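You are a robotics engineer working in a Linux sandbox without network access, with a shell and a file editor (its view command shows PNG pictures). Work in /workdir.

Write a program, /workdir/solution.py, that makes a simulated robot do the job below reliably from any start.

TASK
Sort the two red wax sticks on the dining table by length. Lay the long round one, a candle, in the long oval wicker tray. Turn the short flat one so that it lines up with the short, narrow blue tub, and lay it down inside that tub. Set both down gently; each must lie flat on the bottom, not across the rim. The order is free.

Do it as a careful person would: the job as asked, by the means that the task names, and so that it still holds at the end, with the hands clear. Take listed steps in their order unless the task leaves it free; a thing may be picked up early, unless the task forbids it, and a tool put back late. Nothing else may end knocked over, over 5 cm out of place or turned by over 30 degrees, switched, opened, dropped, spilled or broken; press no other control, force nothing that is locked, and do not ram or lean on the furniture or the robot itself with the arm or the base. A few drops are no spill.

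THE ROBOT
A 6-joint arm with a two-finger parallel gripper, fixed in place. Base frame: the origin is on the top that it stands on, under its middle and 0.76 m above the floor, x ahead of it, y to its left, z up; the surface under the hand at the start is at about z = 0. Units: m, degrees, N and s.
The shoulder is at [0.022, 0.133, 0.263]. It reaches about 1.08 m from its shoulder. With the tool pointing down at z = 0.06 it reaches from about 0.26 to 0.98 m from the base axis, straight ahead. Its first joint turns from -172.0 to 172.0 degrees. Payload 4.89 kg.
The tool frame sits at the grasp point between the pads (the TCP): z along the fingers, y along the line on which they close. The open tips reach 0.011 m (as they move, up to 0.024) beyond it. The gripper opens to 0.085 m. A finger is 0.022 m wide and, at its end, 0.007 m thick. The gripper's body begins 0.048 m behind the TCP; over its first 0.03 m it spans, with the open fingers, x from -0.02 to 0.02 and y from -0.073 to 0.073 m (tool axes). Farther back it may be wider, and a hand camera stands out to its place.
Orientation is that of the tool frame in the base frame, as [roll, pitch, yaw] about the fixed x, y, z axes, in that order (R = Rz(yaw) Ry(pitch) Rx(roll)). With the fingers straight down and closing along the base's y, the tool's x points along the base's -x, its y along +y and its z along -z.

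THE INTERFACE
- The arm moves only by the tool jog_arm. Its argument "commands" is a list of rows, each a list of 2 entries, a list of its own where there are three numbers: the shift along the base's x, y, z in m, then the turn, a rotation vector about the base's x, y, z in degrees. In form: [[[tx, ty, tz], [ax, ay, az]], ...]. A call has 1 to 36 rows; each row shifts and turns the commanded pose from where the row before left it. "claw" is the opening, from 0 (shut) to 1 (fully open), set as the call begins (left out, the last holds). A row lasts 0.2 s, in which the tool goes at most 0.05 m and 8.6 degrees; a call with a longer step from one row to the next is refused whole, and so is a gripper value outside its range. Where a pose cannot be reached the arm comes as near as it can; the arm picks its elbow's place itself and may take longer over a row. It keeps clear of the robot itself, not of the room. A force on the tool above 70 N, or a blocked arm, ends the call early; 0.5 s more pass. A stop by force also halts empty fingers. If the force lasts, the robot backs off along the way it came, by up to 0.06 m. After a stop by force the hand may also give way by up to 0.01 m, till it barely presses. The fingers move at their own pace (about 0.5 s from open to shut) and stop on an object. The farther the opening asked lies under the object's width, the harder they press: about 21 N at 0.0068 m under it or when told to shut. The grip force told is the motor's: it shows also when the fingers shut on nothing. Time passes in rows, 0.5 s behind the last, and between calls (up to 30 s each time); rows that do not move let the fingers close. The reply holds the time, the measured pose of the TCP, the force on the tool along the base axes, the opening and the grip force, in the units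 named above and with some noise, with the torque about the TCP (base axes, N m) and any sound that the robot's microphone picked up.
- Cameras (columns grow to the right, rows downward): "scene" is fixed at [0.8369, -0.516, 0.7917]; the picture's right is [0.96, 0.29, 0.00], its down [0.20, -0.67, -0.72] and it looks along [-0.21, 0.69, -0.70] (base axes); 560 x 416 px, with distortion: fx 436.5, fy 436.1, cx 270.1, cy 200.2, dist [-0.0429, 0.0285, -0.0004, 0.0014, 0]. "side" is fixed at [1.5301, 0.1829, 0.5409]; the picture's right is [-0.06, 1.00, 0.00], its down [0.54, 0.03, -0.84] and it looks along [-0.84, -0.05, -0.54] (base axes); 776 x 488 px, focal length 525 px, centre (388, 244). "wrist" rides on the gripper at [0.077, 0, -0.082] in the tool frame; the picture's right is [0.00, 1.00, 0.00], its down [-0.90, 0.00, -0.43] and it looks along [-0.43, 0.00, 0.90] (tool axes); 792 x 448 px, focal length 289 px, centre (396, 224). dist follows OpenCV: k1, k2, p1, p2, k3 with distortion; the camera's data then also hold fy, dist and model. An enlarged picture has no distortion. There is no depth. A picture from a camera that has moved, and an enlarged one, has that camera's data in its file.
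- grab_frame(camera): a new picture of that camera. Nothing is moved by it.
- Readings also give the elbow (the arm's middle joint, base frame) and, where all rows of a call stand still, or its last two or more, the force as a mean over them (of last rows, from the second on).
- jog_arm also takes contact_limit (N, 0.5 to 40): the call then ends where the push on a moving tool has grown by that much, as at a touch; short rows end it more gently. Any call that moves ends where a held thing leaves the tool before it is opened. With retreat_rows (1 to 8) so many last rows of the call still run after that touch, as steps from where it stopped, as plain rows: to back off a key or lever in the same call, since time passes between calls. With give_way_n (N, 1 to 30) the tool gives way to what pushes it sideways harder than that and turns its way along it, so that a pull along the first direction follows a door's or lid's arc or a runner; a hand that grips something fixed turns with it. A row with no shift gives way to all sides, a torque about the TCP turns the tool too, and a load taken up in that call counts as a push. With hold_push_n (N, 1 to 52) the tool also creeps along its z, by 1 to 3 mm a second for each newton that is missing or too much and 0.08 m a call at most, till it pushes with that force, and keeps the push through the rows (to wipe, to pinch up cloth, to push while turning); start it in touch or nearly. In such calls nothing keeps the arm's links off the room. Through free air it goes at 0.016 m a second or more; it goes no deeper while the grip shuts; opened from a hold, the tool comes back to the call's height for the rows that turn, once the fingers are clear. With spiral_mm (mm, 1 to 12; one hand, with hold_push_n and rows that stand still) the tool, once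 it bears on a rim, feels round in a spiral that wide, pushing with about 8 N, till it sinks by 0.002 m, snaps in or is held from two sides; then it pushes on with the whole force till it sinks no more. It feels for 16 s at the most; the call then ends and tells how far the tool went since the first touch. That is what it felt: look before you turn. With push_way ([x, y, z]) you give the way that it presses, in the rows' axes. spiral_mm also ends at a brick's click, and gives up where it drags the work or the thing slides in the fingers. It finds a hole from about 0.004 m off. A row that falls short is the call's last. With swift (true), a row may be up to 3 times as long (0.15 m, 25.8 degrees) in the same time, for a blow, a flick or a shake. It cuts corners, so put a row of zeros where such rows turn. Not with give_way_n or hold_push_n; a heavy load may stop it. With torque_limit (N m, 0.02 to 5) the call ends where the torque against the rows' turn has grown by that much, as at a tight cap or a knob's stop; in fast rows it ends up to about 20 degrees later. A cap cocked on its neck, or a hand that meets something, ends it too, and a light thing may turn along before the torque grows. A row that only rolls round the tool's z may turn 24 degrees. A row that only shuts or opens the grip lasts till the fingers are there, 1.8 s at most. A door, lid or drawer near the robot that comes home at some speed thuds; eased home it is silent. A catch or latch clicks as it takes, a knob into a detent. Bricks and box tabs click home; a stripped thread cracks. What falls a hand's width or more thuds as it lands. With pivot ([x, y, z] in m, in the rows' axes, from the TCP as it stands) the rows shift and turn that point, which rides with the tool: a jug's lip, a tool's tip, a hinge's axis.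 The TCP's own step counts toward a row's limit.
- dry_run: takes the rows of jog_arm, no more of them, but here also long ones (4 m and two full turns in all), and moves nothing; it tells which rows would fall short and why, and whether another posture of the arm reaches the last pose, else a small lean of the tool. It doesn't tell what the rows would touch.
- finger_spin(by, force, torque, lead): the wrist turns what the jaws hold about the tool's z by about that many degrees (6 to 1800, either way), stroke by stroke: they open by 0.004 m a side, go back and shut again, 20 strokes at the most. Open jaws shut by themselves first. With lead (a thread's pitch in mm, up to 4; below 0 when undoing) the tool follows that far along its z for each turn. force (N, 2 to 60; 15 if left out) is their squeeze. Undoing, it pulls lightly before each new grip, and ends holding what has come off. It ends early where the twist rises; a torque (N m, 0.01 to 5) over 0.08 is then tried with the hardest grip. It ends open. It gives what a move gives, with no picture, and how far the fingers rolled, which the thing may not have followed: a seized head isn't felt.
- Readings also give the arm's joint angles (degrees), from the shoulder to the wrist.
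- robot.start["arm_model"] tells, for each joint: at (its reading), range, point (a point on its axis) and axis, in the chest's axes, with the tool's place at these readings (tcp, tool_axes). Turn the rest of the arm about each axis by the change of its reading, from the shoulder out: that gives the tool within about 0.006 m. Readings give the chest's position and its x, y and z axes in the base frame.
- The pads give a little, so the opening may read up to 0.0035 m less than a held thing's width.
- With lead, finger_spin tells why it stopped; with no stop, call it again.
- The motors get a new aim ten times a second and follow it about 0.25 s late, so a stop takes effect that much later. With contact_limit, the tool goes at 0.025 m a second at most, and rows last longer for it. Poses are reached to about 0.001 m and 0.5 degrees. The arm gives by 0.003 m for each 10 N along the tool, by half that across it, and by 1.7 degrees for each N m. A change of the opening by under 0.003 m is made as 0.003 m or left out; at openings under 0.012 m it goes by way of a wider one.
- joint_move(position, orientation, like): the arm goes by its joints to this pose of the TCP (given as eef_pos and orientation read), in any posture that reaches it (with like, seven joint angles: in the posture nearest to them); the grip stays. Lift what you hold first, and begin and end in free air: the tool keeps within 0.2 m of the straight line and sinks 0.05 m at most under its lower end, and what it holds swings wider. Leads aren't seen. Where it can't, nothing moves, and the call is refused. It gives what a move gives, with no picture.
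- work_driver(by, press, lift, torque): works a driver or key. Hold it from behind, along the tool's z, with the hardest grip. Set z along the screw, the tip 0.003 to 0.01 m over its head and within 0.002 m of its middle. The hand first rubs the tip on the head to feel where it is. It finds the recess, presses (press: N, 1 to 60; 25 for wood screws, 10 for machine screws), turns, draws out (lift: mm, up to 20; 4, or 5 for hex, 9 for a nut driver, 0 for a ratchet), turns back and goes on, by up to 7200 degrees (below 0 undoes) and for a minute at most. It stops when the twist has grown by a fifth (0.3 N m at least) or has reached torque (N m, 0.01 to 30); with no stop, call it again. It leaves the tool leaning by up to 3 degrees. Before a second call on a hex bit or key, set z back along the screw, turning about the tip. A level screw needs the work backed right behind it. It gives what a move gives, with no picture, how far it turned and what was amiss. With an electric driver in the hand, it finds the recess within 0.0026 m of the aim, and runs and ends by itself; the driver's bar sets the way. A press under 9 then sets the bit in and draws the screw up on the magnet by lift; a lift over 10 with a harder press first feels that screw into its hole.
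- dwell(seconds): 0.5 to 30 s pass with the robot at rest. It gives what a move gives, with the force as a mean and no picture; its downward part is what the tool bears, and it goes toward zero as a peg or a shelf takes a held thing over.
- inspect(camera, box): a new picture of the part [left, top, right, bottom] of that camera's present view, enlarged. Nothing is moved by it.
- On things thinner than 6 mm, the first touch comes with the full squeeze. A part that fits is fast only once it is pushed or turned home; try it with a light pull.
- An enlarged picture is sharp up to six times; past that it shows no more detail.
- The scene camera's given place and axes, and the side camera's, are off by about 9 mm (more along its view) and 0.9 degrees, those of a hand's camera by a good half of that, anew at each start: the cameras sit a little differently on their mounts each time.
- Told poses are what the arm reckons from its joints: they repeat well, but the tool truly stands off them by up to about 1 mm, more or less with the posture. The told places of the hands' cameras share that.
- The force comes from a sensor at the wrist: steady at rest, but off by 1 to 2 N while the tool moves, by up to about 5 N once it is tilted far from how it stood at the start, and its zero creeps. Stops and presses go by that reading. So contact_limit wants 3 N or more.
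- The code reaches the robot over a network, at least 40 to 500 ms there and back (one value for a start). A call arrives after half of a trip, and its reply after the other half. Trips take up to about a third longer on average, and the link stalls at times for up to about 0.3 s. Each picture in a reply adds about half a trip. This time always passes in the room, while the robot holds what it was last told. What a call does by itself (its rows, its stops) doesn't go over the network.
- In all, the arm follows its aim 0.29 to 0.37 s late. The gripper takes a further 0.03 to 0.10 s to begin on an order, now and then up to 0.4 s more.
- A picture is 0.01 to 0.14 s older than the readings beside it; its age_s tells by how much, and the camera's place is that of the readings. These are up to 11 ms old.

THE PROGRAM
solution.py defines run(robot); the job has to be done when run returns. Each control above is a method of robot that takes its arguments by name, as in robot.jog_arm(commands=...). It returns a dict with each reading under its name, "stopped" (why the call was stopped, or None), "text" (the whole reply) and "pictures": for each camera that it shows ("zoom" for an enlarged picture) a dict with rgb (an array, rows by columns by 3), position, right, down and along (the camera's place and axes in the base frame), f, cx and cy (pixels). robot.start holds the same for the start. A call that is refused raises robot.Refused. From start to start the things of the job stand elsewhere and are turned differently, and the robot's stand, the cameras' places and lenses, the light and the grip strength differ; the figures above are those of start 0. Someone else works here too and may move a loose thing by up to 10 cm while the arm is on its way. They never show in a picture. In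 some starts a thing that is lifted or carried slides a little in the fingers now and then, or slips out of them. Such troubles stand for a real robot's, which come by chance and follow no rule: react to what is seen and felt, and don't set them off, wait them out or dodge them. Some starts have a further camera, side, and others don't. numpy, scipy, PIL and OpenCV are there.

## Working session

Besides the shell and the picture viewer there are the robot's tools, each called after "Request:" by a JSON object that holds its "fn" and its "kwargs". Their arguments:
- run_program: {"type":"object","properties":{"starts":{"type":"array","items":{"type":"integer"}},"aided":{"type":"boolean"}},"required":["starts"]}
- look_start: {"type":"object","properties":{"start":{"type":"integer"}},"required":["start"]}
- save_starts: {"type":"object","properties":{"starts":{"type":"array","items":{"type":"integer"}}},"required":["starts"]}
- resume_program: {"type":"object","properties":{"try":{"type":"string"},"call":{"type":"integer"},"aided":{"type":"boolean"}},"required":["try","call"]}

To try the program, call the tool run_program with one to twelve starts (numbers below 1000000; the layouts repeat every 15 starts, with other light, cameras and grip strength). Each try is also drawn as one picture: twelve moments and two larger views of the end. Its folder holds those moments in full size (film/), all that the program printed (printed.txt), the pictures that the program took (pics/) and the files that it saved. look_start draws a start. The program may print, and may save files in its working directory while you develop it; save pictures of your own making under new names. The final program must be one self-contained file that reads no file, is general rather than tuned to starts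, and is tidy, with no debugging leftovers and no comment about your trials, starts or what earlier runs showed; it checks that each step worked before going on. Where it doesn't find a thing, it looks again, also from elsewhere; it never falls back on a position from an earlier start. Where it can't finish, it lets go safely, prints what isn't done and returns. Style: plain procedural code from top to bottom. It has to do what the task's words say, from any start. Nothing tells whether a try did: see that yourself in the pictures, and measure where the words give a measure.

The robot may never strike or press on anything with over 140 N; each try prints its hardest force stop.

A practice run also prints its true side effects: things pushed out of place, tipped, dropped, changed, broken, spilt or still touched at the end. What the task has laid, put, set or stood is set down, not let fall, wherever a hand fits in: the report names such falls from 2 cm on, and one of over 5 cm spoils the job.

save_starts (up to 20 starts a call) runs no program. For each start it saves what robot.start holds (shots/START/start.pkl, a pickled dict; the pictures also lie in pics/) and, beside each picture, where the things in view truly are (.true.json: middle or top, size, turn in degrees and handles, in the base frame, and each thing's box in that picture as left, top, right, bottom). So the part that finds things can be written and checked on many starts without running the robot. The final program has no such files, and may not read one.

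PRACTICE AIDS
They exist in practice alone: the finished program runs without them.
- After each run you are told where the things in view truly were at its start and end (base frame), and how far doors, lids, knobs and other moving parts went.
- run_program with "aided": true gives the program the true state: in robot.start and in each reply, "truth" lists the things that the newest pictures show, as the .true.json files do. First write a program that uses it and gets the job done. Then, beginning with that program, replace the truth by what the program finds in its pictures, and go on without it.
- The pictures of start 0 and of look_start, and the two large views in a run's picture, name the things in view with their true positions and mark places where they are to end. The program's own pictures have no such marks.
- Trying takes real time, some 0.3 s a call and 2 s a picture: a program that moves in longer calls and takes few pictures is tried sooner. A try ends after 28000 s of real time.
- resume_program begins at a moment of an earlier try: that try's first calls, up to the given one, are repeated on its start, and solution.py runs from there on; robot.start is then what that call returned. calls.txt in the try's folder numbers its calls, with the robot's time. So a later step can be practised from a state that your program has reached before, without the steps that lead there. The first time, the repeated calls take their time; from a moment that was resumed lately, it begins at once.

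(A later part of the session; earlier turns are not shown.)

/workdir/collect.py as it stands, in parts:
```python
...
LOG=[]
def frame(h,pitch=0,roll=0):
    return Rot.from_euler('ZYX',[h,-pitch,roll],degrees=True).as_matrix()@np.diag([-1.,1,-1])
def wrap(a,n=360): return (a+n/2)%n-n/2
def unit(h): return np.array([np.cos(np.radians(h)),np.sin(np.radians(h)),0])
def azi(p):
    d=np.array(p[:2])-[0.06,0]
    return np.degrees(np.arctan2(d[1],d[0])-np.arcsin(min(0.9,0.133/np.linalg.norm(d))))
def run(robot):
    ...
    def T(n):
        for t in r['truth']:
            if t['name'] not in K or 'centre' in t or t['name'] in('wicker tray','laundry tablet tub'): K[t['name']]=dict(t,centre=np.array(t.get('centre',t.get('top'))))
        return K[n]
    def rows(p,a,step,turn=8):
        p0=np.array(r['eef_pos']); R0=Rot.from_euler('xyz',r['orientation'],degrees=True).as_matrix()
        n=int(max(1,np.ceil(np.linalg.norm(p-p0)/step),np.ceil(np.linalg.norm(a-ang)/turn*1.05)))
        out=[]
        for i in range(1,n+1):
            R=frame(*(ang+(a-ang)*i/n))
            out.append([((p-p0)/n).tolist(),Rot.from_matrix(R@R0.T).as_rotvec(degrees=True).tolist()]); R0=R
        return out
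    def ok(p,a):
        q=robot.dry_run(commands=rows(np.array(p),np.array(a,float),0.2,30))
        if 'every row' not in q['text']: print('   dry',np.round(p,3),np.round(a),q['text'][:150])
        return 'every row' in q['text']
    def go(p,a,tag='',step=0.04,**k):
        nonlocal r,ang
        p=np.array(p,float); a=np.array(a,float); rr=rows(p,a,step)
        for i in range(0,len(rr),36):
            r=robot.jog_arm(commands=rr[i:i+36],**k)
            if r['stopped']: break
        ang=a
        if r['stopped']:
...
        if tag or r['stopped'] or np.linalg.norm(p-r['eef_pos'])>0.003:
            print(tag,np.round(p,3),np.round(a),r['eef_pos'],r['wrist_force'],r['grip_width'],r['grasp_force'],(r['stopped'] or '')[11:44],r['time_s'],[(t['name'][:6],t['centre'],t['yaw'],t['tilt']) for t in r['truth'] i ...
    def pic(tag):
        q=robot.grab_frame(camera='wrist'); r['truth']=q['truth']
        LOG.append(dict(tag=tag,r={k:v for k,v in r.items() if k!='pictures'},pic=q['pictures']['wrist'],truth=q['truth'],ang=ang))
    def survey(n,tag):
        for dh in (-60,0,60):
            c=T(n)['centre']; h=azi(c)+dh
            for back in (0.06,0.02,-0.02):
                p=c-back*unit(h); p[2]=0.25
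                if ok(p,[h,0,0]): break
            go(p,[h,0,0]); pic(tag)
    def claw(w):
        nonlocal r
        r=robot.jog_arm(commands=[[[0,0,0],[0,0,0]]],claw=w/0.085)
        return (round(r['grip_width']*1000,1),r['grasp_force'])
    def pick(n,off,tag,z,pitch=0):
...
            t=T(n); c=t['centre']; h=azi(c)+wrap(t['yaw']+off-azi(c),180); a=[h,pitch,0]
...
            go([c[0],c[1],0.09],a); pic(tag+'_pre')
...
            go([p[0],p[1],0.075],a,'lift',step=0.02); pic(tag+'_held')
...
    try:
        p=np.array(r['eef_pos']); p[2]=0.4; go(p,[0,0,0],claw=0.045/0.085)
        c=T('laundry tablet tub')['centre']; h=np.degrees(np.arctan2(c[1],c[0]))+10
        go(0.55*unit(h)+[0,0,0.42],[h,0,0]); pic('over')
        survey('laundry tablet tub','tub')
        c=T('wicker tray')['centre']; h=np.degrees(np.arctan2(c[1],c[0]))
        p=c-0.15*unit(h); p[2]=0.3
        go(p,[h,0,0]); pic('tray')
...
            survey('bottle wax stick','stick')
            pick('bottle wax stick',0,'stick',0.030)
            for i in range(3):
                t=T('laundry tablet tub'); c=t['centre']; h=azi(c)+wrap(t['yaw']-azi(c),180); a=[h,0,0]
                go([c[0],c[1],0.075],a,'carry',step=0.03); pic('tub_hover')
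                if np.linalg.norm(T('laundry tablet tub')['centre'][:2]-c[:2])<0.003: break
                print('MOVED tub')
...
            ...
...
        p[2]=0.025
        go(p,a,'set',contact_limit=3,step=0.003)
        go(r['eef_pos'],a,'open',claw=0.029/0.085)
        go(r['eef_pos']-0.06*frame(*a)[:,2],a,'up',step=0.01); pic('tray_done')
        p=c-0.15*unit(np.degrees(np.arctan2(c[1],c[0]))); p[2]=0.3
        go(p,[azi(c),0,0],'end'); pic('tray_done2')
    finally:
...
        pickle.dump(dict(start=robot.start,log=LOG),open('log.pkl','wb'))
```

Request:
{"fn": "run_program", "kwargs": {"starts": [1,10,14], "aided": true}}

```text
start 1: the program ran to its end; ended at 144 s after 82 calls; force stops 0; side effects: bottle wax stick is still touched; picture: runs/012_start1/film.png
truly, at the start (base frame, m): candle middle [0.455, -0.06, 0.011], turned -74.0 degrees; wicker tray top [0.92, -0.002, 0.008], turned -84.0 degrees; bottle wax stick middle [0.465, 0.328, 0.008], turned -78.0 degrees; laundry tablet tub top [0.652, 0.03, 0.004], turned -15.0 degrees; slice of bread middle [0.5, 0.151, 0.007]; slice of bread middle [0.35, 0.151, 0.007]; laundry tablet tub middle [0.652, 0.03, 0.015], turned -15.0 degrees; croissant middle [0.2, 0.15, 0.027], turned -160.0 degrees
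truly, at the end (base frame, m): candle middle [0.455, -0.06, 0.011], turned -74.0 degrees; wicker tray top [0.92, -0.002, 0.008], turned -84.0 degrees; bottle wax stick middle [0.656, 0.032, 0.012], turned -15.0 degrees; laundry tablet tub top [0.656, 0.032, 0.004], turned -15.0 degrees; laundry tablet tub middle [0.656, 0.032, 0.015], turned -15.0 degrees; slice of bread middle [0.5, 0.151, 0.007]; wicker tray middle [0.92, -0.002, 0.014], turned -84.0 degrees; slice of bread middle [0.35, 0.151, 0.007]; wine glass middle [0.7, 0.43, 0.068], turned 180.0 degrees
0.0324 (0.029, 0, 0.0257) [(27.6, 0.1), (24.8, 39.6), (24.8, 1.6)] up 0.0248 1.8 tub 0.004 st 0.016
0.033 (0.029, 0, 0.0253) [(27.6, 0.1), (24.8, 39.6), (24.8, 4.2)] up 0.0248 4.4 tub 0.004 st 0.016
0.0336 (0.031, 0, 0.026) [(29.2, 0.1), (24.8, 39.0), (24.8, 0.8)] up 0.0248 1.0 tub 0.004 st 0.016
0.0341 (0.029, 0.02, 0.0257) [(28.0, 0.0), (24.8, 19.7), (24.8, 11.5)] up 0.0248 11.6 tub 0.004 st 0.015
0.0349 (0.029, 0, 0.0255) [(28.0, 0.1), (24.8, 39.8), (24.8, 1.9)] up 0.0248 1.9 tub 0.004 st 0.016
0.0341 (0.029, 0, 0.0257) [(28.0, 0.0), (24.8, 38.6), (24.8, 0.3)] up 0.0248 0.8 tub 0.004 st 0.012
0.0332 (0.035, 0.0265) [(30.4, 0.0), (24.8, 0.1)] up 0.0248 0.5 tub 0.004 st 0.012
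0.0331 (0.038, 0.0265) [(30.8, 0.1), (25.2, 0.2)] up 0.0252 0.1 tub 0.004 st 0.012
0.0329 (0.038, 0.0257) [(30.8, 0.1), (25.2, 0.0)] up 0.0252 0.0 tub 0.004 st 0.012
0.0335 (0.042, 0.0262) [(31.6, 0.0), (25.6, 0.2)] up 0.0256 0.0 tub 0.004 st 0.012

start 10: the program ran to its end; ended at 159 s after 82 calls; force stops 0; side effects: bottle wax stick is still touched; picture: runs/012_start10/film.png
truly, at the start (base frame, m): candle middle [0.492, -0.047, 0.011], turned -128.0 degrees; wicker tray top [0.897, -0.043, 0.008], turned -81.0 degrees; bottle wax stick middle [0.65, 0.219, 0.008], turned -62.0 degrees; laundry tablet tub top [0.65, -0.069, 0.004], turned -92.0 degrees; laundry tablet tub middle [0.65, -0.069, 0.015], turned -92.0 degrees; slice of bread middle [0.5, 0.151, 0.007]; wicker tray middle [0.897, -0.043, 0.014], turned -81.0 degrees; slice of bread middle [0.35, 0.151, 0.007]
truly, at the end (base frame, m): candle middle [0.492, -0.047, 0.011], turned -128.0 degrees; wicker tray top [0.897, -0.043, 0.008], turned -81.0 degrees; bottle wax stick middle [0.652, -0.069, 0.012], turned 88.0 degrees; laundry tablet tub top [0.652, -0.07, 0.004], turned -92.0 degrees; laundry tablet tub middle [0.652, -0.07, 0.015], turned -92.0 degrees; wicker tray middle [0.897, -0.043, 0.014], turned -81.0 degrees; slice of bread middle [0.5, 0.151, 0.007]; slice of bread middle [0.35, 0.151, 0.007]
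0.0333 (0.029, 0, 0.0257) [(27.5, 0.2), (24.8, 29.9), (24.8, 8.6)] up 0.0248 8.2 tub 0.004 st 0.016
0.0339 (0.029, 0, 0.0253) [(27.5, 0.1), (24.8, 30.8), (24.8, 5.5)] up 0.0248 5.4 tub 0.004 st 0.015
0.0347 (0.031, 0, 0.026) [(30.0, 0.1), (24.8, 29.8), (24.8, 2.0)] up 0.0248 1.4 tub 0.004 st 0.015
0.0346 (0.029, 0.02, 0.0257) [(27.5, 0.0), (24.8, 19.2), (24.8, 8.0)] up 0.0248 7.8 tub 0.004 st 0.016
0.0351 (0.029, 0, 0.0255) [(28.1, 0.1), (24.8, 30.7), (24.8, 1.1)] up 0.0248 1.7 tub 0.004 st 0.017
0.0339 (0.029, 0, 0.0257) [(27.5, 0.0), (24.8, 30.3), (24.8, 3.8)] up 0.0248 4.4 tub 0.004 st 0.016
0.0346 (0.035, 0.0265) [(31.3, 0.0), (24.8, 5.9)] up 0.0248 6.2 tub 0.004 st 0.015
0.0352 (0.038, 0.0265) [(32.4, 0.1), (24.8, 0.8)] up 0.0248 0.8 tub 0.004 st 0.017
0.0342 (0.038, 0.0257) [(31.6, 0.1), (24.8, 0.2)] up 0.0248 0.8 tub 0.004 st 0.016
0.0338 (0.042, 0.0262) [(31.6, 0.1), (24.8, 7.9)] up 0.0248 8.0 tub 0.004 st 0.016

start 14: the program ran to its end; ended at 137 s after 82 calls; force stops 0; side effects: bottle wax stick is still touched; picture: runs/012_start14/film.png
truly, at the start (base frame, m): candle middle [0.464, -0.093, 0.011], turned -83.0 degrees; wicker tray top [0.998, -0.091, 0.008], turned -176.0 degrees; bottle wax stick middle [0.576, 0.351, 0.008], turned -22.0 degrees; laundry tablet tub top [0.724, -0.078, 0.004], turned 11.0 degrees; slice of bread middle [0.55, 0.151, 0.007]; slice of bread middle [0.4, 0.151, 0.007]; wine glass middle [0.75, 0.43, 0.068], turned 180.0 degrees; laundry tablet tub middle [0.724, -0.078, 0.015], turned 11.0 degrees; croissant middle [0.25, 0.15, 0.027], turned -160.0 degrees
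truly, at the end (base frame, m): candle middle [0.464, -0.093, 0.011], turned -83.0 degrees; wicker tray top [0.998, -0.091, 0.008], turned -176.0 degrees; bottle wax stick middle [0.725, -0.084, 0.012], turned 9.0 degrees; laundry tablet tub top [0.727, -0.084, 0.004], turned 10.0 degrees; laundry tablet tub middle [0.727, -0.084, 0.015], turned 10.0 degrees; wicker tray middle [0.998, -0.091, 0.014], turned -176.0 degrees; slice of bread middle [0.55, 0.151, 0.007]; slice of bread middle [0.4, 0.151, 0.007]
0.0332 (0.029, 0, 0.0257) [(27.5, 0.1), (24.8, 35.9), (24.8, 0.1)] up 0.0248 0.1 tub 0.004 st 0.012
0.0342 (0.029, 0, 0.0253) [(28.5, 0.1), (24.8, 35.0), (24.8, 1.8)] up 0.0248 1.5 tub 0.004 st 0.015
0.0344 (0.031, 0, 0.026) [(30.1, 0.0), (24.8, 34.0), (24.8, 0.2)] up 0.0248 1.4 tub 0.004 st 0.015
0.0343 (0.029, 0.02, 0.0257) [(28.0, 0.0), (24.8, 21.7), (24.8, 2.0)] up 0.0248 0.8 tub 0.004 st 0.015
0.0343 (0.029, 0, 0.0255) [(28.0, 0.1), (24.8, 35.3), (24.8, 9.7)] up 0.0248 9.9 tub 0.004 st 0.015
0.0353 (0.029, 0, 0.0257) [(28.8, 0.0), (24.8, 35.2), (24.8, 3.4)] up 0.0248 2.6 tub 0.004 st 0.015
0.0352 (0.035, 0.0265) [(31.7, 0.1), (25.3, 0.1)] up 0.0253 0.1 tub 0.004 st 0.012
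0.0342 (0.038, 0.0265) [(32.0, 0.0), (25.3, 0.1)] up 0.0253 0.1 tub 0.004 st 0.012
0.0333 (0.038, 0.0257) [(31.7, 0.0), (24.8, 0.3)] up 0.0248 0.0 tub 0.004 st 0.012
0.033 (0.042, 0.0262) [(31.7, 0.1), (25.6, 0.1)] up 0.0256 0.0 tub 0.004 st 0.012
```

```bash
cd /workdir; python3 - <<'E'
s=open('collect.py').read()
a=s.index("    def pick(")
s=s[:a]+'''    def claw(w):
        nonlocal r
        r=robot.jog_arm(commands=[[[0,0,0],[0,0,0]]],claw=w/0.085)
        return (round(r['grip_width']*1000,1),r['grasp_force'])
    def pick(n,off,tag,z,pitch=0):
        for i in range(4):
            t=T(n); c=t['centre']; h=azi(c)+wrap(t['yaw']+off-azi(c),180); a=[h,pitch,0]
            go([c[0],c[1],0.2 if i==0 else 0.09],a,claw=0.045/0.085)
            go([c[0],c[1],0.09],a); pic(tag+'_pre')
            if np.linalg.norm(T(n)['centre']-c)>0.003: print('MOVED early',n,c,T(n)['centre']); continue
            p=np.array([c[0],c[1],z+c[2]-(0.011 if off else 0.008)])-0.015*np.sin(np.radians(pitch))*unit(h)
            go(p,a,contact_limit=3,step=0.01); pic(tag+'_at')
            if np.linalg.norm(T(n)['centre']-c)>0.003:
                print('MOVED late',n,c,T(n)['centre']); go([c[0],c[1],0.09],a); continue
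            print('shut',claw(0))
            go([p[0],p[1],0.075],a,'lift',step=0.02); pic(tag+'_held')
            if r['grip_width']>0.015: return
            go([p[0],p[1],0.15],a,claw=0.045/0.085); pic(tag+'_lost')
    try:
        p=np.array(r['eef_pos']); p[2]=0.4; go(p,[0,0,0],claw=0.045/0.085)
        c=T('laundry tablet tub')['centre']; h=np.degrees(np.arctan2(c[1],c[0]))+10
        go(0.55*unit(h)+[0,0,0.42],[h,0,0]); pic('over')
        survey('laundry tablet tub','tub')
        c=T('wicker tray')['centre']; h=np.degrees(np.arctan2(c[1],c[0]))
        p=c-0.15*unit(h); p[2]=0.3
        go(p,[h,0,0]); pic('tray')
        for attempt in range(3):
            survey('bottle wax stick','stick')
            pick('bottle wax stick',0,'stick',0.030)
            for i in range(3):
                t=T('laundry tablet tub'); c=t['centre']; h=azi(c)+wrap(t['yaw']-azi(c),180); a=[h,0,0]
                go([c[0],c[1],0.075],a,'carry',step=0.03); pic('tub_hover')
                if np.linalg.norm(T('laundry tablet tub')['centre'][:2]-c[:2])<0.003: break
                print('MOVED tub')
            if r['grip_width']>0.015 and r['grasp_force']>3: break
            print('LOST'); go(np.array(r['eef_pos'])+[0,0,0.17],ang,claw=0.045/0.085)
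        go([c[0],c[1],0.027],a,'set',contact_limit=3,step=0.003); p=r['eef_pos']
        for w in (0.036,0.04,0.04):
            o=claw(w),claw(0.0262); print('release',o)
            if o[1][1]<0.3 and o[1][0]<26.3: break
        go([p[0],p[1],0.046],a,'rise',step=0.003); pic('tub_open')
        claw(0.029)
        go([c[0],c[1],0.1],a,'up',step=0.01); pic('tub_done')
        go([c[0],c[1],0.25],a,claw=0.045/0.085); pic('tub_done2')
        for attempt in range(3):
            survey('candle','candle')
            t=T('wicker tray'); c=t['centre']; h=azi(c)+wrap(t['yaw']-azi(c),180)
            lean=np.clip((np.linalg.norm(c[:2]-[0.06,0])-0.90)*260,0,30); rel=np.radians(np.degrees(np.arctan2(c[1],c[0]))-h)
            pitch,roll=lean*np.cos(rel),lean*np.sin(rel)
            pick('candle',90,'candle',0.026,pitch)
            a=[h,pitch,roll]; p=c+0.0135*frame(*a)[:,2]*-1; p[2]=0.075; ok(p,a)
            go(p,a,'carry',step=0.03); pic('tray_hover')
            if r['grip_width']>0.015 and r['grasp_force']>3: break
            print('LOST'); go(np.array(r['eef_pos'])+[0,0,0.17],ang,claw=0.045/0.085)
        p[2]=0.025
        go(p,a,'set',contact_limit=3,step=0.003)
        go(r['eef_pos'],a,'open',claw=0.029/0.085)
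        go(r['eef_pos']-0.06*frame(*a)[:,2],a,'up',step=0.01); pic('tray_done')
        p=c-0.15*unit(np.degrees(np.arctan2(c[1],c[0]))); p[2]=0.3
        go(p,[azi(c),0,0],'end'); pic('tray_done2')
    finally:
        pickle.dump(dict(start=robot.start,log=LOG),open('log.pkl','wb'))
'''
s=s.replace("        ang=a\n","        ang=a\n        if r['stopped']:\n            e=Rot.from_matrix(Rot.from_euler('xyz',r['orientation'],degrees=True).as_matrix()@np.diag([-1.,1,-1])).as_euler('ZYX',degrees=True); ang=np.array([a[0]+wrap(e[0]-a[0]),-e[1],e[2]])\n")
s=s.replace("(r['stopped'] or '')[:90]","(r['stopped'] or '')[11:44]").replace("if t['name'] in('candle','bottle wax stick')]","if t['name'] in('candle','bottle wax stick') and np.linalg.norm(np.array(t['centre'])-r['eef_pos'])<0.2]")
s=s.replace("    finally:\n","    finally:\n        print('\\n'*5+' '*3000)\n")
open('collect.py','w').write(s); open('solution.py','w').write(s)
E
```

```text
(no output)
```

Request:
{"fn": "run_program", "kwargs": {"starts": [18,20,21,17], "aided": true}}

```text
start 18: the program crashed; ended at 128 s after 113 calls; force stops 0; side effects: none; picture: runs/013_start18/film.png
truly, at the start (base frame, m): candle middle [0.279, 0.013, 0.011], turned -110.0 degrees; wicker tray top [1.053, 0.033, 0.008], turned -171.0 degrees; bottle wax stick middle [0.702, 0.309, 0.008], turned 55.0 degrees; laundry tablet tub top [0.7, -0.062, 0.004], turned -82.0 degrees; slice of bread middle [0.55, 0.151, 0.007]; laundry tablet tub middle [0.7, -0.062, 0.015], turned -82.0 degrees; slice of bread middle [0.4, 0.151, 0.007]; croissant middle [0.25, 0.15, 0.027], turned -160.0 degrees
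truly, at the end (base frame, m): candle middle [0.279, 0.013, 0.011], turned -110.0 degrees; wicker tray top [1.053, 0.033, 0.008], turned -171.0 degrees; bottle wax stick middle [0.699, 0.09, 0.008], turned -21.0 degrees; laundry tablet tub top [0.69, -0.067, 0.004], turned -83.0 degrees; croissant middle [0.25, 0.15, 0.027], turned -160.0 degrees; slice of bread middle [0.4, 0.151, 0.007]; slice of bread middle [0.55, 0.151, 0.007]
                                                                                                                                                                                                                                                                                                                                                                                                                                                                                                                                                                                                                                                                                                                                                                                                                                                                                                                                                                                                                                                                                                                                                                                                                                                                                                                                                                                                                                                                                                                                                                                                                                                                                                                                               
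Traceback (most recent call last):
  File "solution.py", line 99, in run
    pick('candle',90,'candle',0.026,pitch)
    ~~~~^^^^^^^^^^^^^^^^^^^^^^^^^^^^^^^^^^
  File "solution.py", line 58, in pick
    go([c[0],c[1],0.09],a); pic(tag+'_pre')
    ~~^^^^^^^^^^^^^^^^^^^^
  File "solution.py", line 33, in go
    r=robot.jog_arm(commands=rr[i:i+36],**k)
Refused: row 1 steps farther than a row can; nothing moved

start 20: the program ran to its end; ended at 228 s after 210 calls; force stops 0; side effects: none; picture: runs/013_start20/film.png
truly, at the start (base frame, m): candle middle [0.136, -0.27, 0.011], turned 156.0 degrees; wicker tray top [0.694, -0.629, 0.008], turned -57.0 degrees; bottle wax stick middle [0.602, -0.139, 0.008], turned 124.0 degrees; laundry tablet tub top [0.506, -0.404, 0.004], turned 29.0 degrees; laundry tablet tub middle [0.506, -0.404, 0.015], turned 29.0 degrees; slice of bread middle [0.46, -0.247, 0.007]; wine glass middle [0.799, -0.191, 0.068], turned 135.0 degrees; slice of bread middle [0.354, -0.141, 0.007]; wicker tray middle [0.694, -0.629, 0.014], turned -57.0 degrees
truly, at the end (base frame, m): candle middle [0.13, -0.267, 0.011], turned 156.0 degrees; wicker tray top [0.694, -0.629, 0.008], turned -57.0 degrees; bottle wax stick middle [0.506, -0.404, 0.012], turned -151.0 degrees; laundry tablet tub top [0.506, -0.404, 0.004], turned 29.0 degrees; laundry tablet tub middle [0.506, -0.404, 0.015], turned 29.0 degrees; wicker tray middle [0.694, -0.629, 0.014], turned -57.0 degrees; water carafe middle [0.935, -0.554, 0.095], turned 135.0 degrees; slice of bread middle [0.46, -0.247, 0.007]

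start 21: the program ran to its end; ended at 222 s after 213 calls; force stops 0; side effects: none; picture: runs/013_start21/film.png
truly, at the start (base frame, m): candle middle [0.315, 0.045, 0.011], turned 125.0 degrees; wicker tray top [1.055, 0.046, 0.008], turned 81.0 degrees; bottle wax stick middle [0.626, 0.391, 0.008], turned 71.0 degrees; laundry tablet tub top [0.722, -0.1, 0.004], turned -10.0 degrees; laundry tablet tub middle [0.722, -0.1, 0.015], turned -10.0 degrees
truly, at the end (base frame, m): candle middle [0.315, 0.045, 0.011], turned 125.0 degrees; wicker tray top [1.055, 0.046, 0.008], turned 81.0 degrees; bottle wax stick middle [0.721, -0.1, 0.012], turned -10.0 degrees; laundry tablet tub top [0.722, -0.1, 0.004], turned -10.0 degrees; wicker tray middle [1.055, 0.046, 0.014], turned 81.0 degrees; laundry tablet tub middle [0.722, -0.1, 0.015], turned -10.0 degrees; water carafe middle [1.103, 0.32, 0.095], turned 180.0 degrees

start 17: the program ran to its end; ended at 107 s after 73 calls; force stops 0; side effects: none; picture: runs/013_start17/film.png
truly, at the start (base frame, m): candle middle [0.362, -0.035, 0.011], turned 59.0 degrees; wicker tray top [0.9, 0.05, 0.008], turned -90.0 degrees; bottle wax stick middle [0.611, 0.398, 0.008], turned -156.0 degrees; laundry tablet tub top [0.708, 0.027, 0.004], turned -133.0 degrees; slice of bread middle [0.4, 0.151, 0.007]; slice of bread middle [0.55, 0.151, 0.007]; croissant middle [0.25, 0.15, 0.027], turned -160.0 degrees; dinner napkin middle [0.23, 0.63, 0.002], its own corners [[0.307, 0.706, 0.001], [0.301, 0.707, 0.002], [0.302, 0.701, 0.003], [0.304, 0.7, 0.004]], 26% lying open; wine glass middle [0.75, 0.43, 0.068], turned 180.0 degrees; soup spoon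 middle [0.69, 0.621, 0.005], turned 180.0 degrees; table fork middle [0.11, 0.62, 0.003], turned 180.0 degrees
truly, at the end (base frame, m): candle middle [0.898, 0.051, 0.019], turned 0.0 degrees; wicker tray top [0.9, 0.05, 0.008], turned -90.0 degrees; bottle wax stick middle [0.708, 0.03, 0.012], turned -133.0 degrees; laundry tablet tub top [0.708, 0.028, 0.004], turned -133.0 degrees; laundry tablet tub middle [0.708, 0.028, 0.015], turned -133.0 degrees; wicker tray middle [0.9, 0.05, 0.014], turned -90.0 degrees; slice of bread middle [0.55, 0.151, 0.007]
```

```bash
cd /workdir; for s in 18 20 21; do echo "## $s"; grep -v '^\s*$' runs/013_start$s/printed.txt | tr -s ' ' | sed 's/, /,/g' | cut -c1-230 | head -$((s==18?27:14)); done
```

```text
## 18
shut (24.8,38.2)
lift [0.702 0.309 0.075] [55. 0. 0.] [0.7023,0.3091,0.0749] [-0.3,0.0,-0.3] 0.0 28.2 row 3: the held thing left the to 32.0 [('bottle',[0.702,0.309,0.008],56.0,0)]
shut (25.1,38.9)
lift [0.702 0.309 0.075] [56. 0. 0.] [0.7029,0.3089,0.075] [0.0,-0.2,-1.1] 0.0251 38.9 41.1 [('bottle',[0.703,0.309,0.053],56.0,0)]
carry [ 0.7 -0.062 0.075] [-82. 0. 0.] [0.7007,0.2083,0.0749] [0.0,0.5,-0.2] 0.0 31.4 row 6: the held thing left the to 42.9 [('bottle',[0.702,0.248,0.008],33.0,0)]
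LOST
shut (24.8,38.8)
lift [0.702 0.248 0.075] [33. 0. 0.] [0.7019,0.248,0.0749] [-0.6,-0.5,-0.7] 0.0248 38.5 61.9 [('bottle',[0.702,0.248,0.052],33.0,1)]
carry [ 0.7 -0.062 0.075] [-82. 0. 0.] [0.7012,0.1277,0.0746] [0.0,0.2,0.1] 0.0 25.8 row 7: the held thing left the to 64.0 [('bottle',[0.701,0.169,0.008],4.0,0)]
LOST
shut (25.1,39.1)
lift [0.701 0.169 0.075] [4. 0. 0.] [0.7009,0.1693,0.0744] [-0.4,-0.2,-1.1] 0.0251 38.7 82.6 [('bottle',[0.702,0.169,0.052],4.0,0)]
carry [ 0.7 -0.062 0.075] [-82. 0. 0.] [0.7001,0.0494,0.0757] [-0.5,0.2,-0.4] 0.0 30.3 row 7: the held thing left the to 84.6 [('bottle',[0.699,0.09,0.008],-21.0,0)]
LOST
set [ 0.7 -0.062 0.027] [-82. 0. 0.] [0.7001,-0.0479,0.0517] [-0.7,-0.6,0.5] 0.0456 0.3 row 5: the force on the tool chan 103.9 [('bottle',[0.699,0.09,0.008],-21.0,0)]
release ((35.7,0.0),(26.7,0.2))
release ((39.7,0.5),(26.0,0.4))
release ((39.7,0.1),(25.7,0.2))
rise [ 0.7 -0.048 0.046] [-82. 0. 0.] [0.702,-0.0473,0.0524] [1.8,4.1,17.5] 0.0267 2.9 112.3 [('bottle',[0.699,0.09,0.008],-21.0,0)]
up [ 0.7 -0.062 0.1 ] [-82. 0. 0.] [0.6968,-0.0626,0.0898] [-0.3,-0.4,-0.6] 0.0288 0.1 116.5 [('bottle',[0.699,0.09,0.008],-21.0,0)]
 dry [0.229 0.046 0.25 ] [-34. 0. 0.] would fall short: row 3 (row 3: the arm would meet the robot's body; short by 0.013 m and 13.0 degrees; no clear posture reaches the last pose from he
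 dry [ 0.225 -0.013 0.25 ] [26. 0. 0.] would fall short: row 2,3 (row 2: the arm would meet the robot's body; short by 0.01 m and 11.0 degrees; no clear posture reaches the last pose from 
 [0.279 0.013 0.2 ] [-20. 24. 0.] [0.2641,0.0054,0.2431] [-0.4,0.1,0.2] 0.045 0.0 127.9 []
Traceback (most recent call last):
## 20
shut (24.8,37.0)
lift [ 0.602 -0.139 0.075] [-56. 0. 0.] [0.6026,-0.1392,0.075] [0.2,-0.1,-0.7] 0.0248 37.3 32.7 [('bottle',[0.602,-0.139,0.053],124.0,1)]
carry [ 0.506 -0.404 0.075] [29. 0. 0.] [0.5053,-0.4042,0.0746] [0.0,0.1,0.0] 0.0248 36.6 35.9 [('bottle',[0.505,-0.404,0.052],-151.0,0)]
set [ 0.506 -0.404 0.027] [29. 0. 0.] [0.5059,-0.4044,0.0346] [0.0,-0.2,1.8] 0.0248 36.5 row 16: the force on the tool cha 39.7 [('bottle',[0.506,-0.404,0.012],-151.0,0)]
release ((31.6,0.0),(24.8,0.1))
rise [ 0.506 -0.404 0.046] [29. 0. 0.] [0.5058,-0.4045,0.0457] [-0.2,-0.5,-0.6] 0.0248 0.0 48.0 [('bottle',[0.506,-0.404,0.012],-151.0,0)]
up [ 0.506 -0.404 0.1 ] [29. 0. 0.] [0.5052,-0.4035,0.1004] [0.2,-0.6,0.1] 0.0289 0.1 50.9 [('bottle',[0.506,-0.404,0.012],-151.0,0)]
 [ 0.136 -0.27 0.026] [-114. 0. 0.] [0.136,-0.2697,0.0457] [0.4,-0.7,1.1] 0.0448 0.1 70.4 [('candle',[0.136,-0.27,0.011],156.0,0)]
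shut (0.0,29.8)
lift [ 0.136 -0.27 0.075] [-114. 0. 0.] [0.1359,-0.2699,0.0747] [0.2,-0.2,-0.1] 0.0 30.4 72.8 [('candle',[0.13,-0.267,0.011],156.0,34)]
 [ 0.13 -0.267 0.026] [-114. 0. 0.] [0.1304,-0.2668,0.0576] [0.4,-0.4,1.3] 0.0448 0.1 78.4 [('candle',[0.13,-0.267,0.011],156.0,34)]
shut (0.0,29.5)
lift [ 0.13 -0.267 0.075] [-114. 0. 0.] [0.1298,-0.2671,0.0752] [1.2,-0.8,0.0] 0.0 29.4 80.6 [('candle',[0.13,-0.267,0.011],156.0,34)]
 [ 0.13 -0.267 0.026] [-114. 0. 0.] [0.1297,-0.2665,0.0651] [0.4,-0.3,0.8] 0.0448 0.1 86.1 [('candle',[0.13,-0.267,0.011],156.0,34)]
## 21
shut (25.2,28.3)
lift [0.626 0.391 0.075] [71. 0. 0.] [0.6257,0.391,0.0753] [-0.2,-0.3,-1.0] 0.0252 27.5 32.2 [('bottle',[0.626,0.391,0.054],71.0,1)]
carry [ 0.722 -0.1 0.075] [-10. 0. 0.] [0.7228,-0.1003,0.0749] [0.1,0.4,-0.6] 0.0248 27.6 36.5 [('bottle',[0.723,-0.1,0.054],-10.0,1)]
set [ 0.722 -0.1 0.027] [-10. 0. 0.] [0.7219,-0.1003,0.0336] [-0.5,0.3,0.4] 0.0248 27.5 row 16: the force on the tool cha 40.5 [('bottle',[0.722,-0.101,0.012],-10.0,0)]
release ((30.9,0.1),(24.8,3.9))
release ((31.5,0.1),(24.8,4.9))
release ((31.5,0.1),(24.8,4.6))
rise [ 0.722 -0.1 0.046] [-10. 0. 0.] [0.7215,-0.1,0.0454] [0.1,0.1,-1.1] 0.0248 4.8 62.2 [('bottle',[0.721,-0.1,0.023],-10.0,1)]
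up [ 0.722 -0.1 0.1 ] [-10. 0. 0.] [0.7222,-0.0998,0.0997] [0.0,0.1,-0.5] 0.0288 0.0 65.3 [('bottle',[0.721,-0.1,0.012],-10.0,0)]
 [0.315 0.045 0.09 ] [35. 5. 0.] [0.3147,0.0451,0.1454] [0.1,0.2,-0.3] 0.0447 0.0 77.5 [('candle',[0.315,0.045,0.011],125.0,0)]
 [0.314 0.044 0.026] [35. 5. 0.] [0.3146,0.0451,0.1435] [0.1,-0.2,0.1] 0.0447 0.0 78.5 [('candle',[0.315,0.045,0.011],125.0,0)]
shut (0.0,22.7)
lift [0.314 0.044 0.075] [35. 5. 0.] [0.3148,0.045,0.1436] [0.2,0.0,0.0] 0.0 21.9 80.6 [('candle',[0.315,0.045,0.011],125.0,0)]
 [0.315 0.045 0.09 ] [35. 5. 0.] [0.314,0.0443,0.1455] [0.2,0.0,-0.2] 0.0447 0.1 83.2 [('candle',[0.315,0.045,0.011],125.0,0)]
```

```bash
cd /workdir; python3 - <<'E'
s=open('collect.py').read()
s=s[:s.index("    def ok(")]+'''    out=[]
    for az in (-70,-30,0,25):
      for rad in (0.20,0.23,0.26,0.29,0.32,0.35):
        line=''
        for dh in (0,-80,80,-155,155):
          for lean in (0,10,20,30):
            c=np.array([0.06,0,0.026])+rad*unit(az); h=azi(c)+dh
            rel=np.radians(azi(c)+180-h); a=np.array([h,lean*np.cos(rel),lean*np.sin(rel)])
            top=c+[0,0,0.2]+0.12*unit(az)
            rr=rows(top,a,0.3,40)+[[(c+[0,0,0.07]-top).tolist(),[0,0,0]],[[0,0,-0.07],[0,0,0]]]
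            t=robot.dry_run(commands=rr)['text']; out.append((az,rad,dh,lean,t))
            line+='+' if 'every row' in t else ('b' if 'body' in t else 'j' if 'joint' in t else '?')
          line+=' '
        print(az,rad,line)
    pickle.dump(out,open('scan.pkl','wb'))
'''
open('solution.py','w').write(s)
E
```

```text
(no output)
```

Request:
{"fn": "run_program", "kwargs": {"starts": [6]}}

```text
start 6: the program ran to its end; ended at 104 s after 480 calls; force stops 0; side effects: none; picture: runs/014_start6/film.png
truly, at the start (base frame, m): candle middle [0.315, 0.045, 0.011], turned 125.0 degrees; wicker tray top [1.055, 0.046, 0.008], turned 81.0 degrees; bottle wax stick middle [0.626, 0.391, 0.008], turned 71.0 degrees; laundry tablet tub top [0.722, -0.1, 0.004], turned -10.0 degrees; slice of bread middle [0.55, 0.201, 0.007]; laundry tablet tub middle [0.722, -0.1, 0.015], turned -10.0 degrees; slice of bread middle [0.4, 0.201, 0.007]
truly, at the end (base frame, m): candle middle [0.315, 0.045, 0.011], turned 125.0 degrees; wicker tray top [1.055, 0.046, 0.008], turned 81.0 degrees; bottle wax stick middle [0.626, 0.391, 0.008], turned 71.0 degrees; laundry tablet tub top [0.722, -0.1, 0.004], turned -10.0 degrees; slice of bread middle [0.55, 0.201, 0.007]; laundry tablet tub middle [0.722, -0.1, 0.015], turned -10.0 degrees; slice of bread middle [0.4, 0.201, 0.007]
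-70 0.2 bbbb bbbb bbbb bbbb bbbb 
-70 0.23 bbbb bbbb bbbb bbbb bbbb 
-70 0.26 b+++ bbbb bbbb b+++ bbbb 
-70 0.29 ++++ bbb+ ++++ ++++ ++++ 
-70 0.32 ++++ ++++ ++++ ++++ ++++ 
-70 0.35 ++++ ++++ ++++ ++++ ++++ 
-30 0.2 bbb+ bbb+ bbb+ bbb+ bbb+ 
-30 0.23 bb++ bb++ bb++ bb++ bb++ 
-30 0.26 b+++ b+++ b+++ b+++ b+++ 
-30 0.29 ++++ ++++ ++++ ++++ ++++ 
-30 0.32 ++++ ++++ ++++ ++++ ++++ 
-30 0.35 ++++ ++++ ++++ ++++ ++++ 
0 0.2 bbb+ bbb+ bbb+ bbb+ bbb+ 
0 0.23 bb++ bb++ bb++ bb++ bb++ 
0 0.26 b+++ b+++ b+++ b+++ b+++ 
0 0.29 ++++ ++++ ++++ ++++ ++++ 
0 0.32 ++++ ++++ ++++ ++++ ++++ 
0 0.35 ++++ ++++ ++++ ++++ ++++ 
25 0.2 bbb+ bbb+ bbb+ bbb+ bbb+ 
25 0.23 bb++ bb++ bb++ bb++ bb++ 
25 0.26 b+++ b+++ b+++ b+++ b+++ 
25 0.29 ++++ ++++ ++++ ++++ ++++ 
25 0.32 ++++ ++++ ++++ ++++ ++++ 
25 0.35 ++++ ++++ ++++ ++++ ++++
```

```bash
cd /workdir && ls && cat collect.py && cat last.sh && ls runs && ls shots/0 shots/0/pics
```

```text
collect.py
last.sh
lay.py
pics
probe_head.py
runs
shots
solution.py
start0
import numpy as np, pickle
from scipy.spatial.transform import Rotation as Rot
LOG=[]
def frame(h,pitch=0,roll=0):
    return Rot.from_euler('ZYX',[h,-pitch,roll],degrees=True).as_matrix()@np.diag([-1.,1,-1])
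def wrap(a,n=360): return (a+n/2)%n-n/2
def unit(h): return np.array([np.cos(np.radians(h)),np.sin(np.radians(h)),0])
def azi(p):
    d=np.array(p[:2])-[0.06,0]
    return np.degrees(np.arctan2(d[1],d[0])-np.arcsin(min(0.9,0.133/np.linalg.norm(d))))
def run(robot):
    r=robot.start; ang=np.zeros(3); K={}
    def T(n):
        for t in r['truth']:
            if t['name'] not in K or 'centre' in t or t['name'] in('wicker tray','laundry tablet tub'): K[t['name']]=dict(t,centre=np.array(t.get('centre',t.get('top'))))
        return K[n]
    def rows(p,a,step,turn=8):
        p0=np.array(r['eef_pos']); R0=Rot.from_euler('xyz',r['orientation'],degrees=True).as_matrix()
        n=int(max(1,np.ceil(np.linalg.norm(p-p0)/step),np.ceil(np.linalg.norm(a-ang)/turn*1.05)))
        out=[]
        for i in range(1,n+1):
            R=frame(*(ang+(a-ang)*i/n))
            out.append([((p-p0)/n).tolist(),Rot.from_matrix(R@R0.T).as_rotvec(degrees=True).tolist()]); R0=R
        return out
    def ok(p,a):
        q=robot.dry_run(commands=rows(np.array(p),np.array(a,float),0.2,30))
        if 'every row' not in q['text']: print('   dry',np.round(p,3),np.round(a),q['text'][:150])
        return 'every row' in q['text']
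    def go(p,a,tag='',step=0.04,**k):
        nonlocal r,ang
        p=np.array(p,float); a=np.array(a,float); rr=rows(p,a,step)
        for i in range(0,len(rr),36):
            r=robot.jog_arm(commands=rr[i:i+36],**k)
            if r['stopped']: break
        ang=a
        if r['stopped']:
            e=Rot.from_matrix(Rot.from_euler('xyz',r['orientation'],degrees=True).as_matrix()@np.diag([-1.,1,-1])).as_euler('ZYX',degrees=True); ang=np.array([a[0]+wrap(e[0]-a[0]),-e[1],e[2]])
        if tag or r['stopped'] or np.linalg.norm(p-r['eef_pos'])>0.003:
            print(tag,np.round(p,3),np.round(a),r['eef_pos'],r['wrist_force'],r['grip_width'],r['grasp_force'],(r['stopped'] or '')[11:44],r['time_s'],[(t['name'][:6],t['centre'],t['yaw'],t['tilt']) for t in r['truth'] if t['name'] in('candle','bottle wax stick') and np.linalg.norm(np.array(t['centre'])-r['eef_pos'])<0.2])
    def pic(tag):
        q=robot.grab_frame(camera='wrist'); r['truth']=q['truth']
        LOG.append(dict(tag=tag,r={k:v for k,v in r.items() if k!='pictures'},pic=q['pictures']['wrist'],truth=q['truth'],ang=ang))
    def survey(n,tag):
        for dh in (-60,0,60):
            c=T(n)['centre']; h=azi(c)+dh
            for back in (0.06,0.02,-0.02):
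                p=c-back*unit(h); p[2]=0.25
                if ok(p,[h,0,0]): break
            go(p,[h,0,0]); pic(tag)
    def claw(w):
        nonlocal r
        r=robot.jog_arm(commands=[[[0,0,0],[0,0,0]]],claw=w/0.085)
        return (round(r['grip_width']*1000,1),r['grasp_force'])
    def pick(n,off,tag,z,pitch=0):
        for i in range(4):
            t=T(n); c=t['centre']; h=azi(c)+wrap(t['yaw']+off-azi(c),180); a=[h,pitch,0]
            go([c[0],c[1],0.2 if i==0 else 0.09],a,claw=0.045/0.085)
            go([c[0],c[1],0.09],a); pic(tag+'_pre')
            if np.linalg.norm(T(n)['centre']-c)>0.003: print('MOVED early',n,c,T(n)['centre']); continue
            p=np.array([c[0],c[1],z+c[2]-(0.011 if off else 0.008)])-0.015*np.sin(np.radians(pitch))*unit(h)
            go(p,a,contact_limit=3,step=0.01); pic(tag+'_at')
            if np.linalg.norm(T(n)['centre']-c)>0.003:
                print('MOVED late',n,c,T(n)['centre']); go([c[0],c[1],0.09],a); continue
            print('shut',claw(0))
            go([p[0],p[1],0.075],a,'lift',step=0.02); pic(tag+'_held')
            if r['grip_width']>0.015: return
            go([p[0],p[1],0.15],a,claw=0.045/0.085); pic(tag+'_lost')
    try:
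        p=np.array(r['eef_pos']); p[2]=0.4; go(p,[0,0,0],claw=0.045/0.085)
        c=T('laundry tablet tub')['centre']; h=np.degrees(np.arctan2(c[1],c[0]))+10
        go(0.55*unit(h)+[0,0,0.42],[h,0,0]); pic('over')
        survey('laundry tablet tub','tub')
        c=T('wicker tray')['centre']; h=np.degrees(np.arctan2(c[1],c[0]))
        p=c-0.15*unit(h); p[2]=0.3
        go(p,[h,0,0]); pic('tray')
        for attempt in range(3):
            survey('bottle wax stick','stick')
            pick('bottle wax stick',0,'stick',0.030)
            for i in range(3):
                t=T('laundry tablet tub'); c=t['centre']; h=azi(c)+wrap(t['yaw']-azi(c),180); a=[h,0,0]
                go([c[0],c[1],0.075],a,'carry',step=0.03); pic('tub_hover')
                if np.linalg.norm(T('laundry tablet tub')['centre'][:2]-c[:2])<0.003: break
                print('MOVED tub')
            if r['grip_width']>0.015 and r['grasp_force']>3: break
            print('LOST'); go(np.array(r['eef_pos'])+[0,0,0.17],ang,claw=0.045/0.085)
        go([c[0],c[1],0.027],a,'set',contact_limit=3,step=0.003); p=r['eef_pos']
        for w in (0.036,0.04,0.04):
            o=claw(w),claw(0.0262); print('release',o)
            if o[1][1]<0.3 and o[1][0]<26.3: break
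        go([p[0],p[1],0.046],a,'rise',step=0.003); pic('tub_open')
        claw(0.029)
        go([c[0],c[1],0.1],a,'up',step=0.01); pic('tub_done')
        go([c[0],c[1],0.25],a,claw=0.045/0.085); pic('tub_done2')
        for attempt in range(3):
            survey('candle','candle')
            t=T('wicker tray'); c=t['centre']; h=azi(c)+wrap(t['yaw']-azi(c),180)
            lean=np.clip((np.linalg.norm(c[:2]-[0.06,0])-0.90)*260,0,30); rel=np.radians(np.degrees(np.arctan2(c[1],c[0]))-h)
            pitch,roll=lean*np.cos(rel),lean*np.sin(rel)
            pick('candle',90,'candle',0.026,pitch)
            a=[h,pitch,roll]; p=c+0.0135*frame(*a)[:,2]*-1; p[2]=0.075; ok(p,a)
            go(p,a,'carry',step=0.03); pic('tray_hover')
            if r['grip_width']>0.015 and r['grasp_force']>3: break
            print('LOST'); go(np.array(r['eef_pos'])+[0,0,0.17],ang,claw=0.045/0.085)
        p[2]=0.025
        go(p,a,'set',contact_limit=3,step=0.003)
        go(r['eef_pos'],a,'open',claw=0.029/0.085)
        go(r['eef_pos']-0.06*frame(*a)[:,2],a,'up',step=0.01); pic('tray_done')
        p=c-0.15*unit(np.degrees(np.arctan2(c[1],c[0]))); p[2]=0.3
        go(p,[azi(c),0,0],'end'); pic('tray_done2')
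    finally:
        print('\n'*5+' '*3000)
        pickle.dump(dict(start=robot.start,log=LOG),open('log.pkl','wb'))
n=$(ls -d runs/* | sed 's/_start.*//' | sort | tail -1); for d in ${n}_*; do echo "## $d"; cut -c1-${1:-200} $d/printed.txt; done
002_start0
003_start0
004_start0
005_start0
006_start0
007_start3
007_start5
007_start6
008_start0
009_start0
010_start1
010_start10
010_start14
010_start7
011_start1
011_start10
012_start1
012_start10
012_start14
013_start17
013_start18
013_start20
013_start21
014_start6
shots/0:
pics
start.pkl

shots/0/pics:
000_scene.json
000_scene.png
000_scene.true.json
000_side.json
000_side.png
000_side.true.json
000_wrist.json
000_wrist.png
000_wrist.true.json
```

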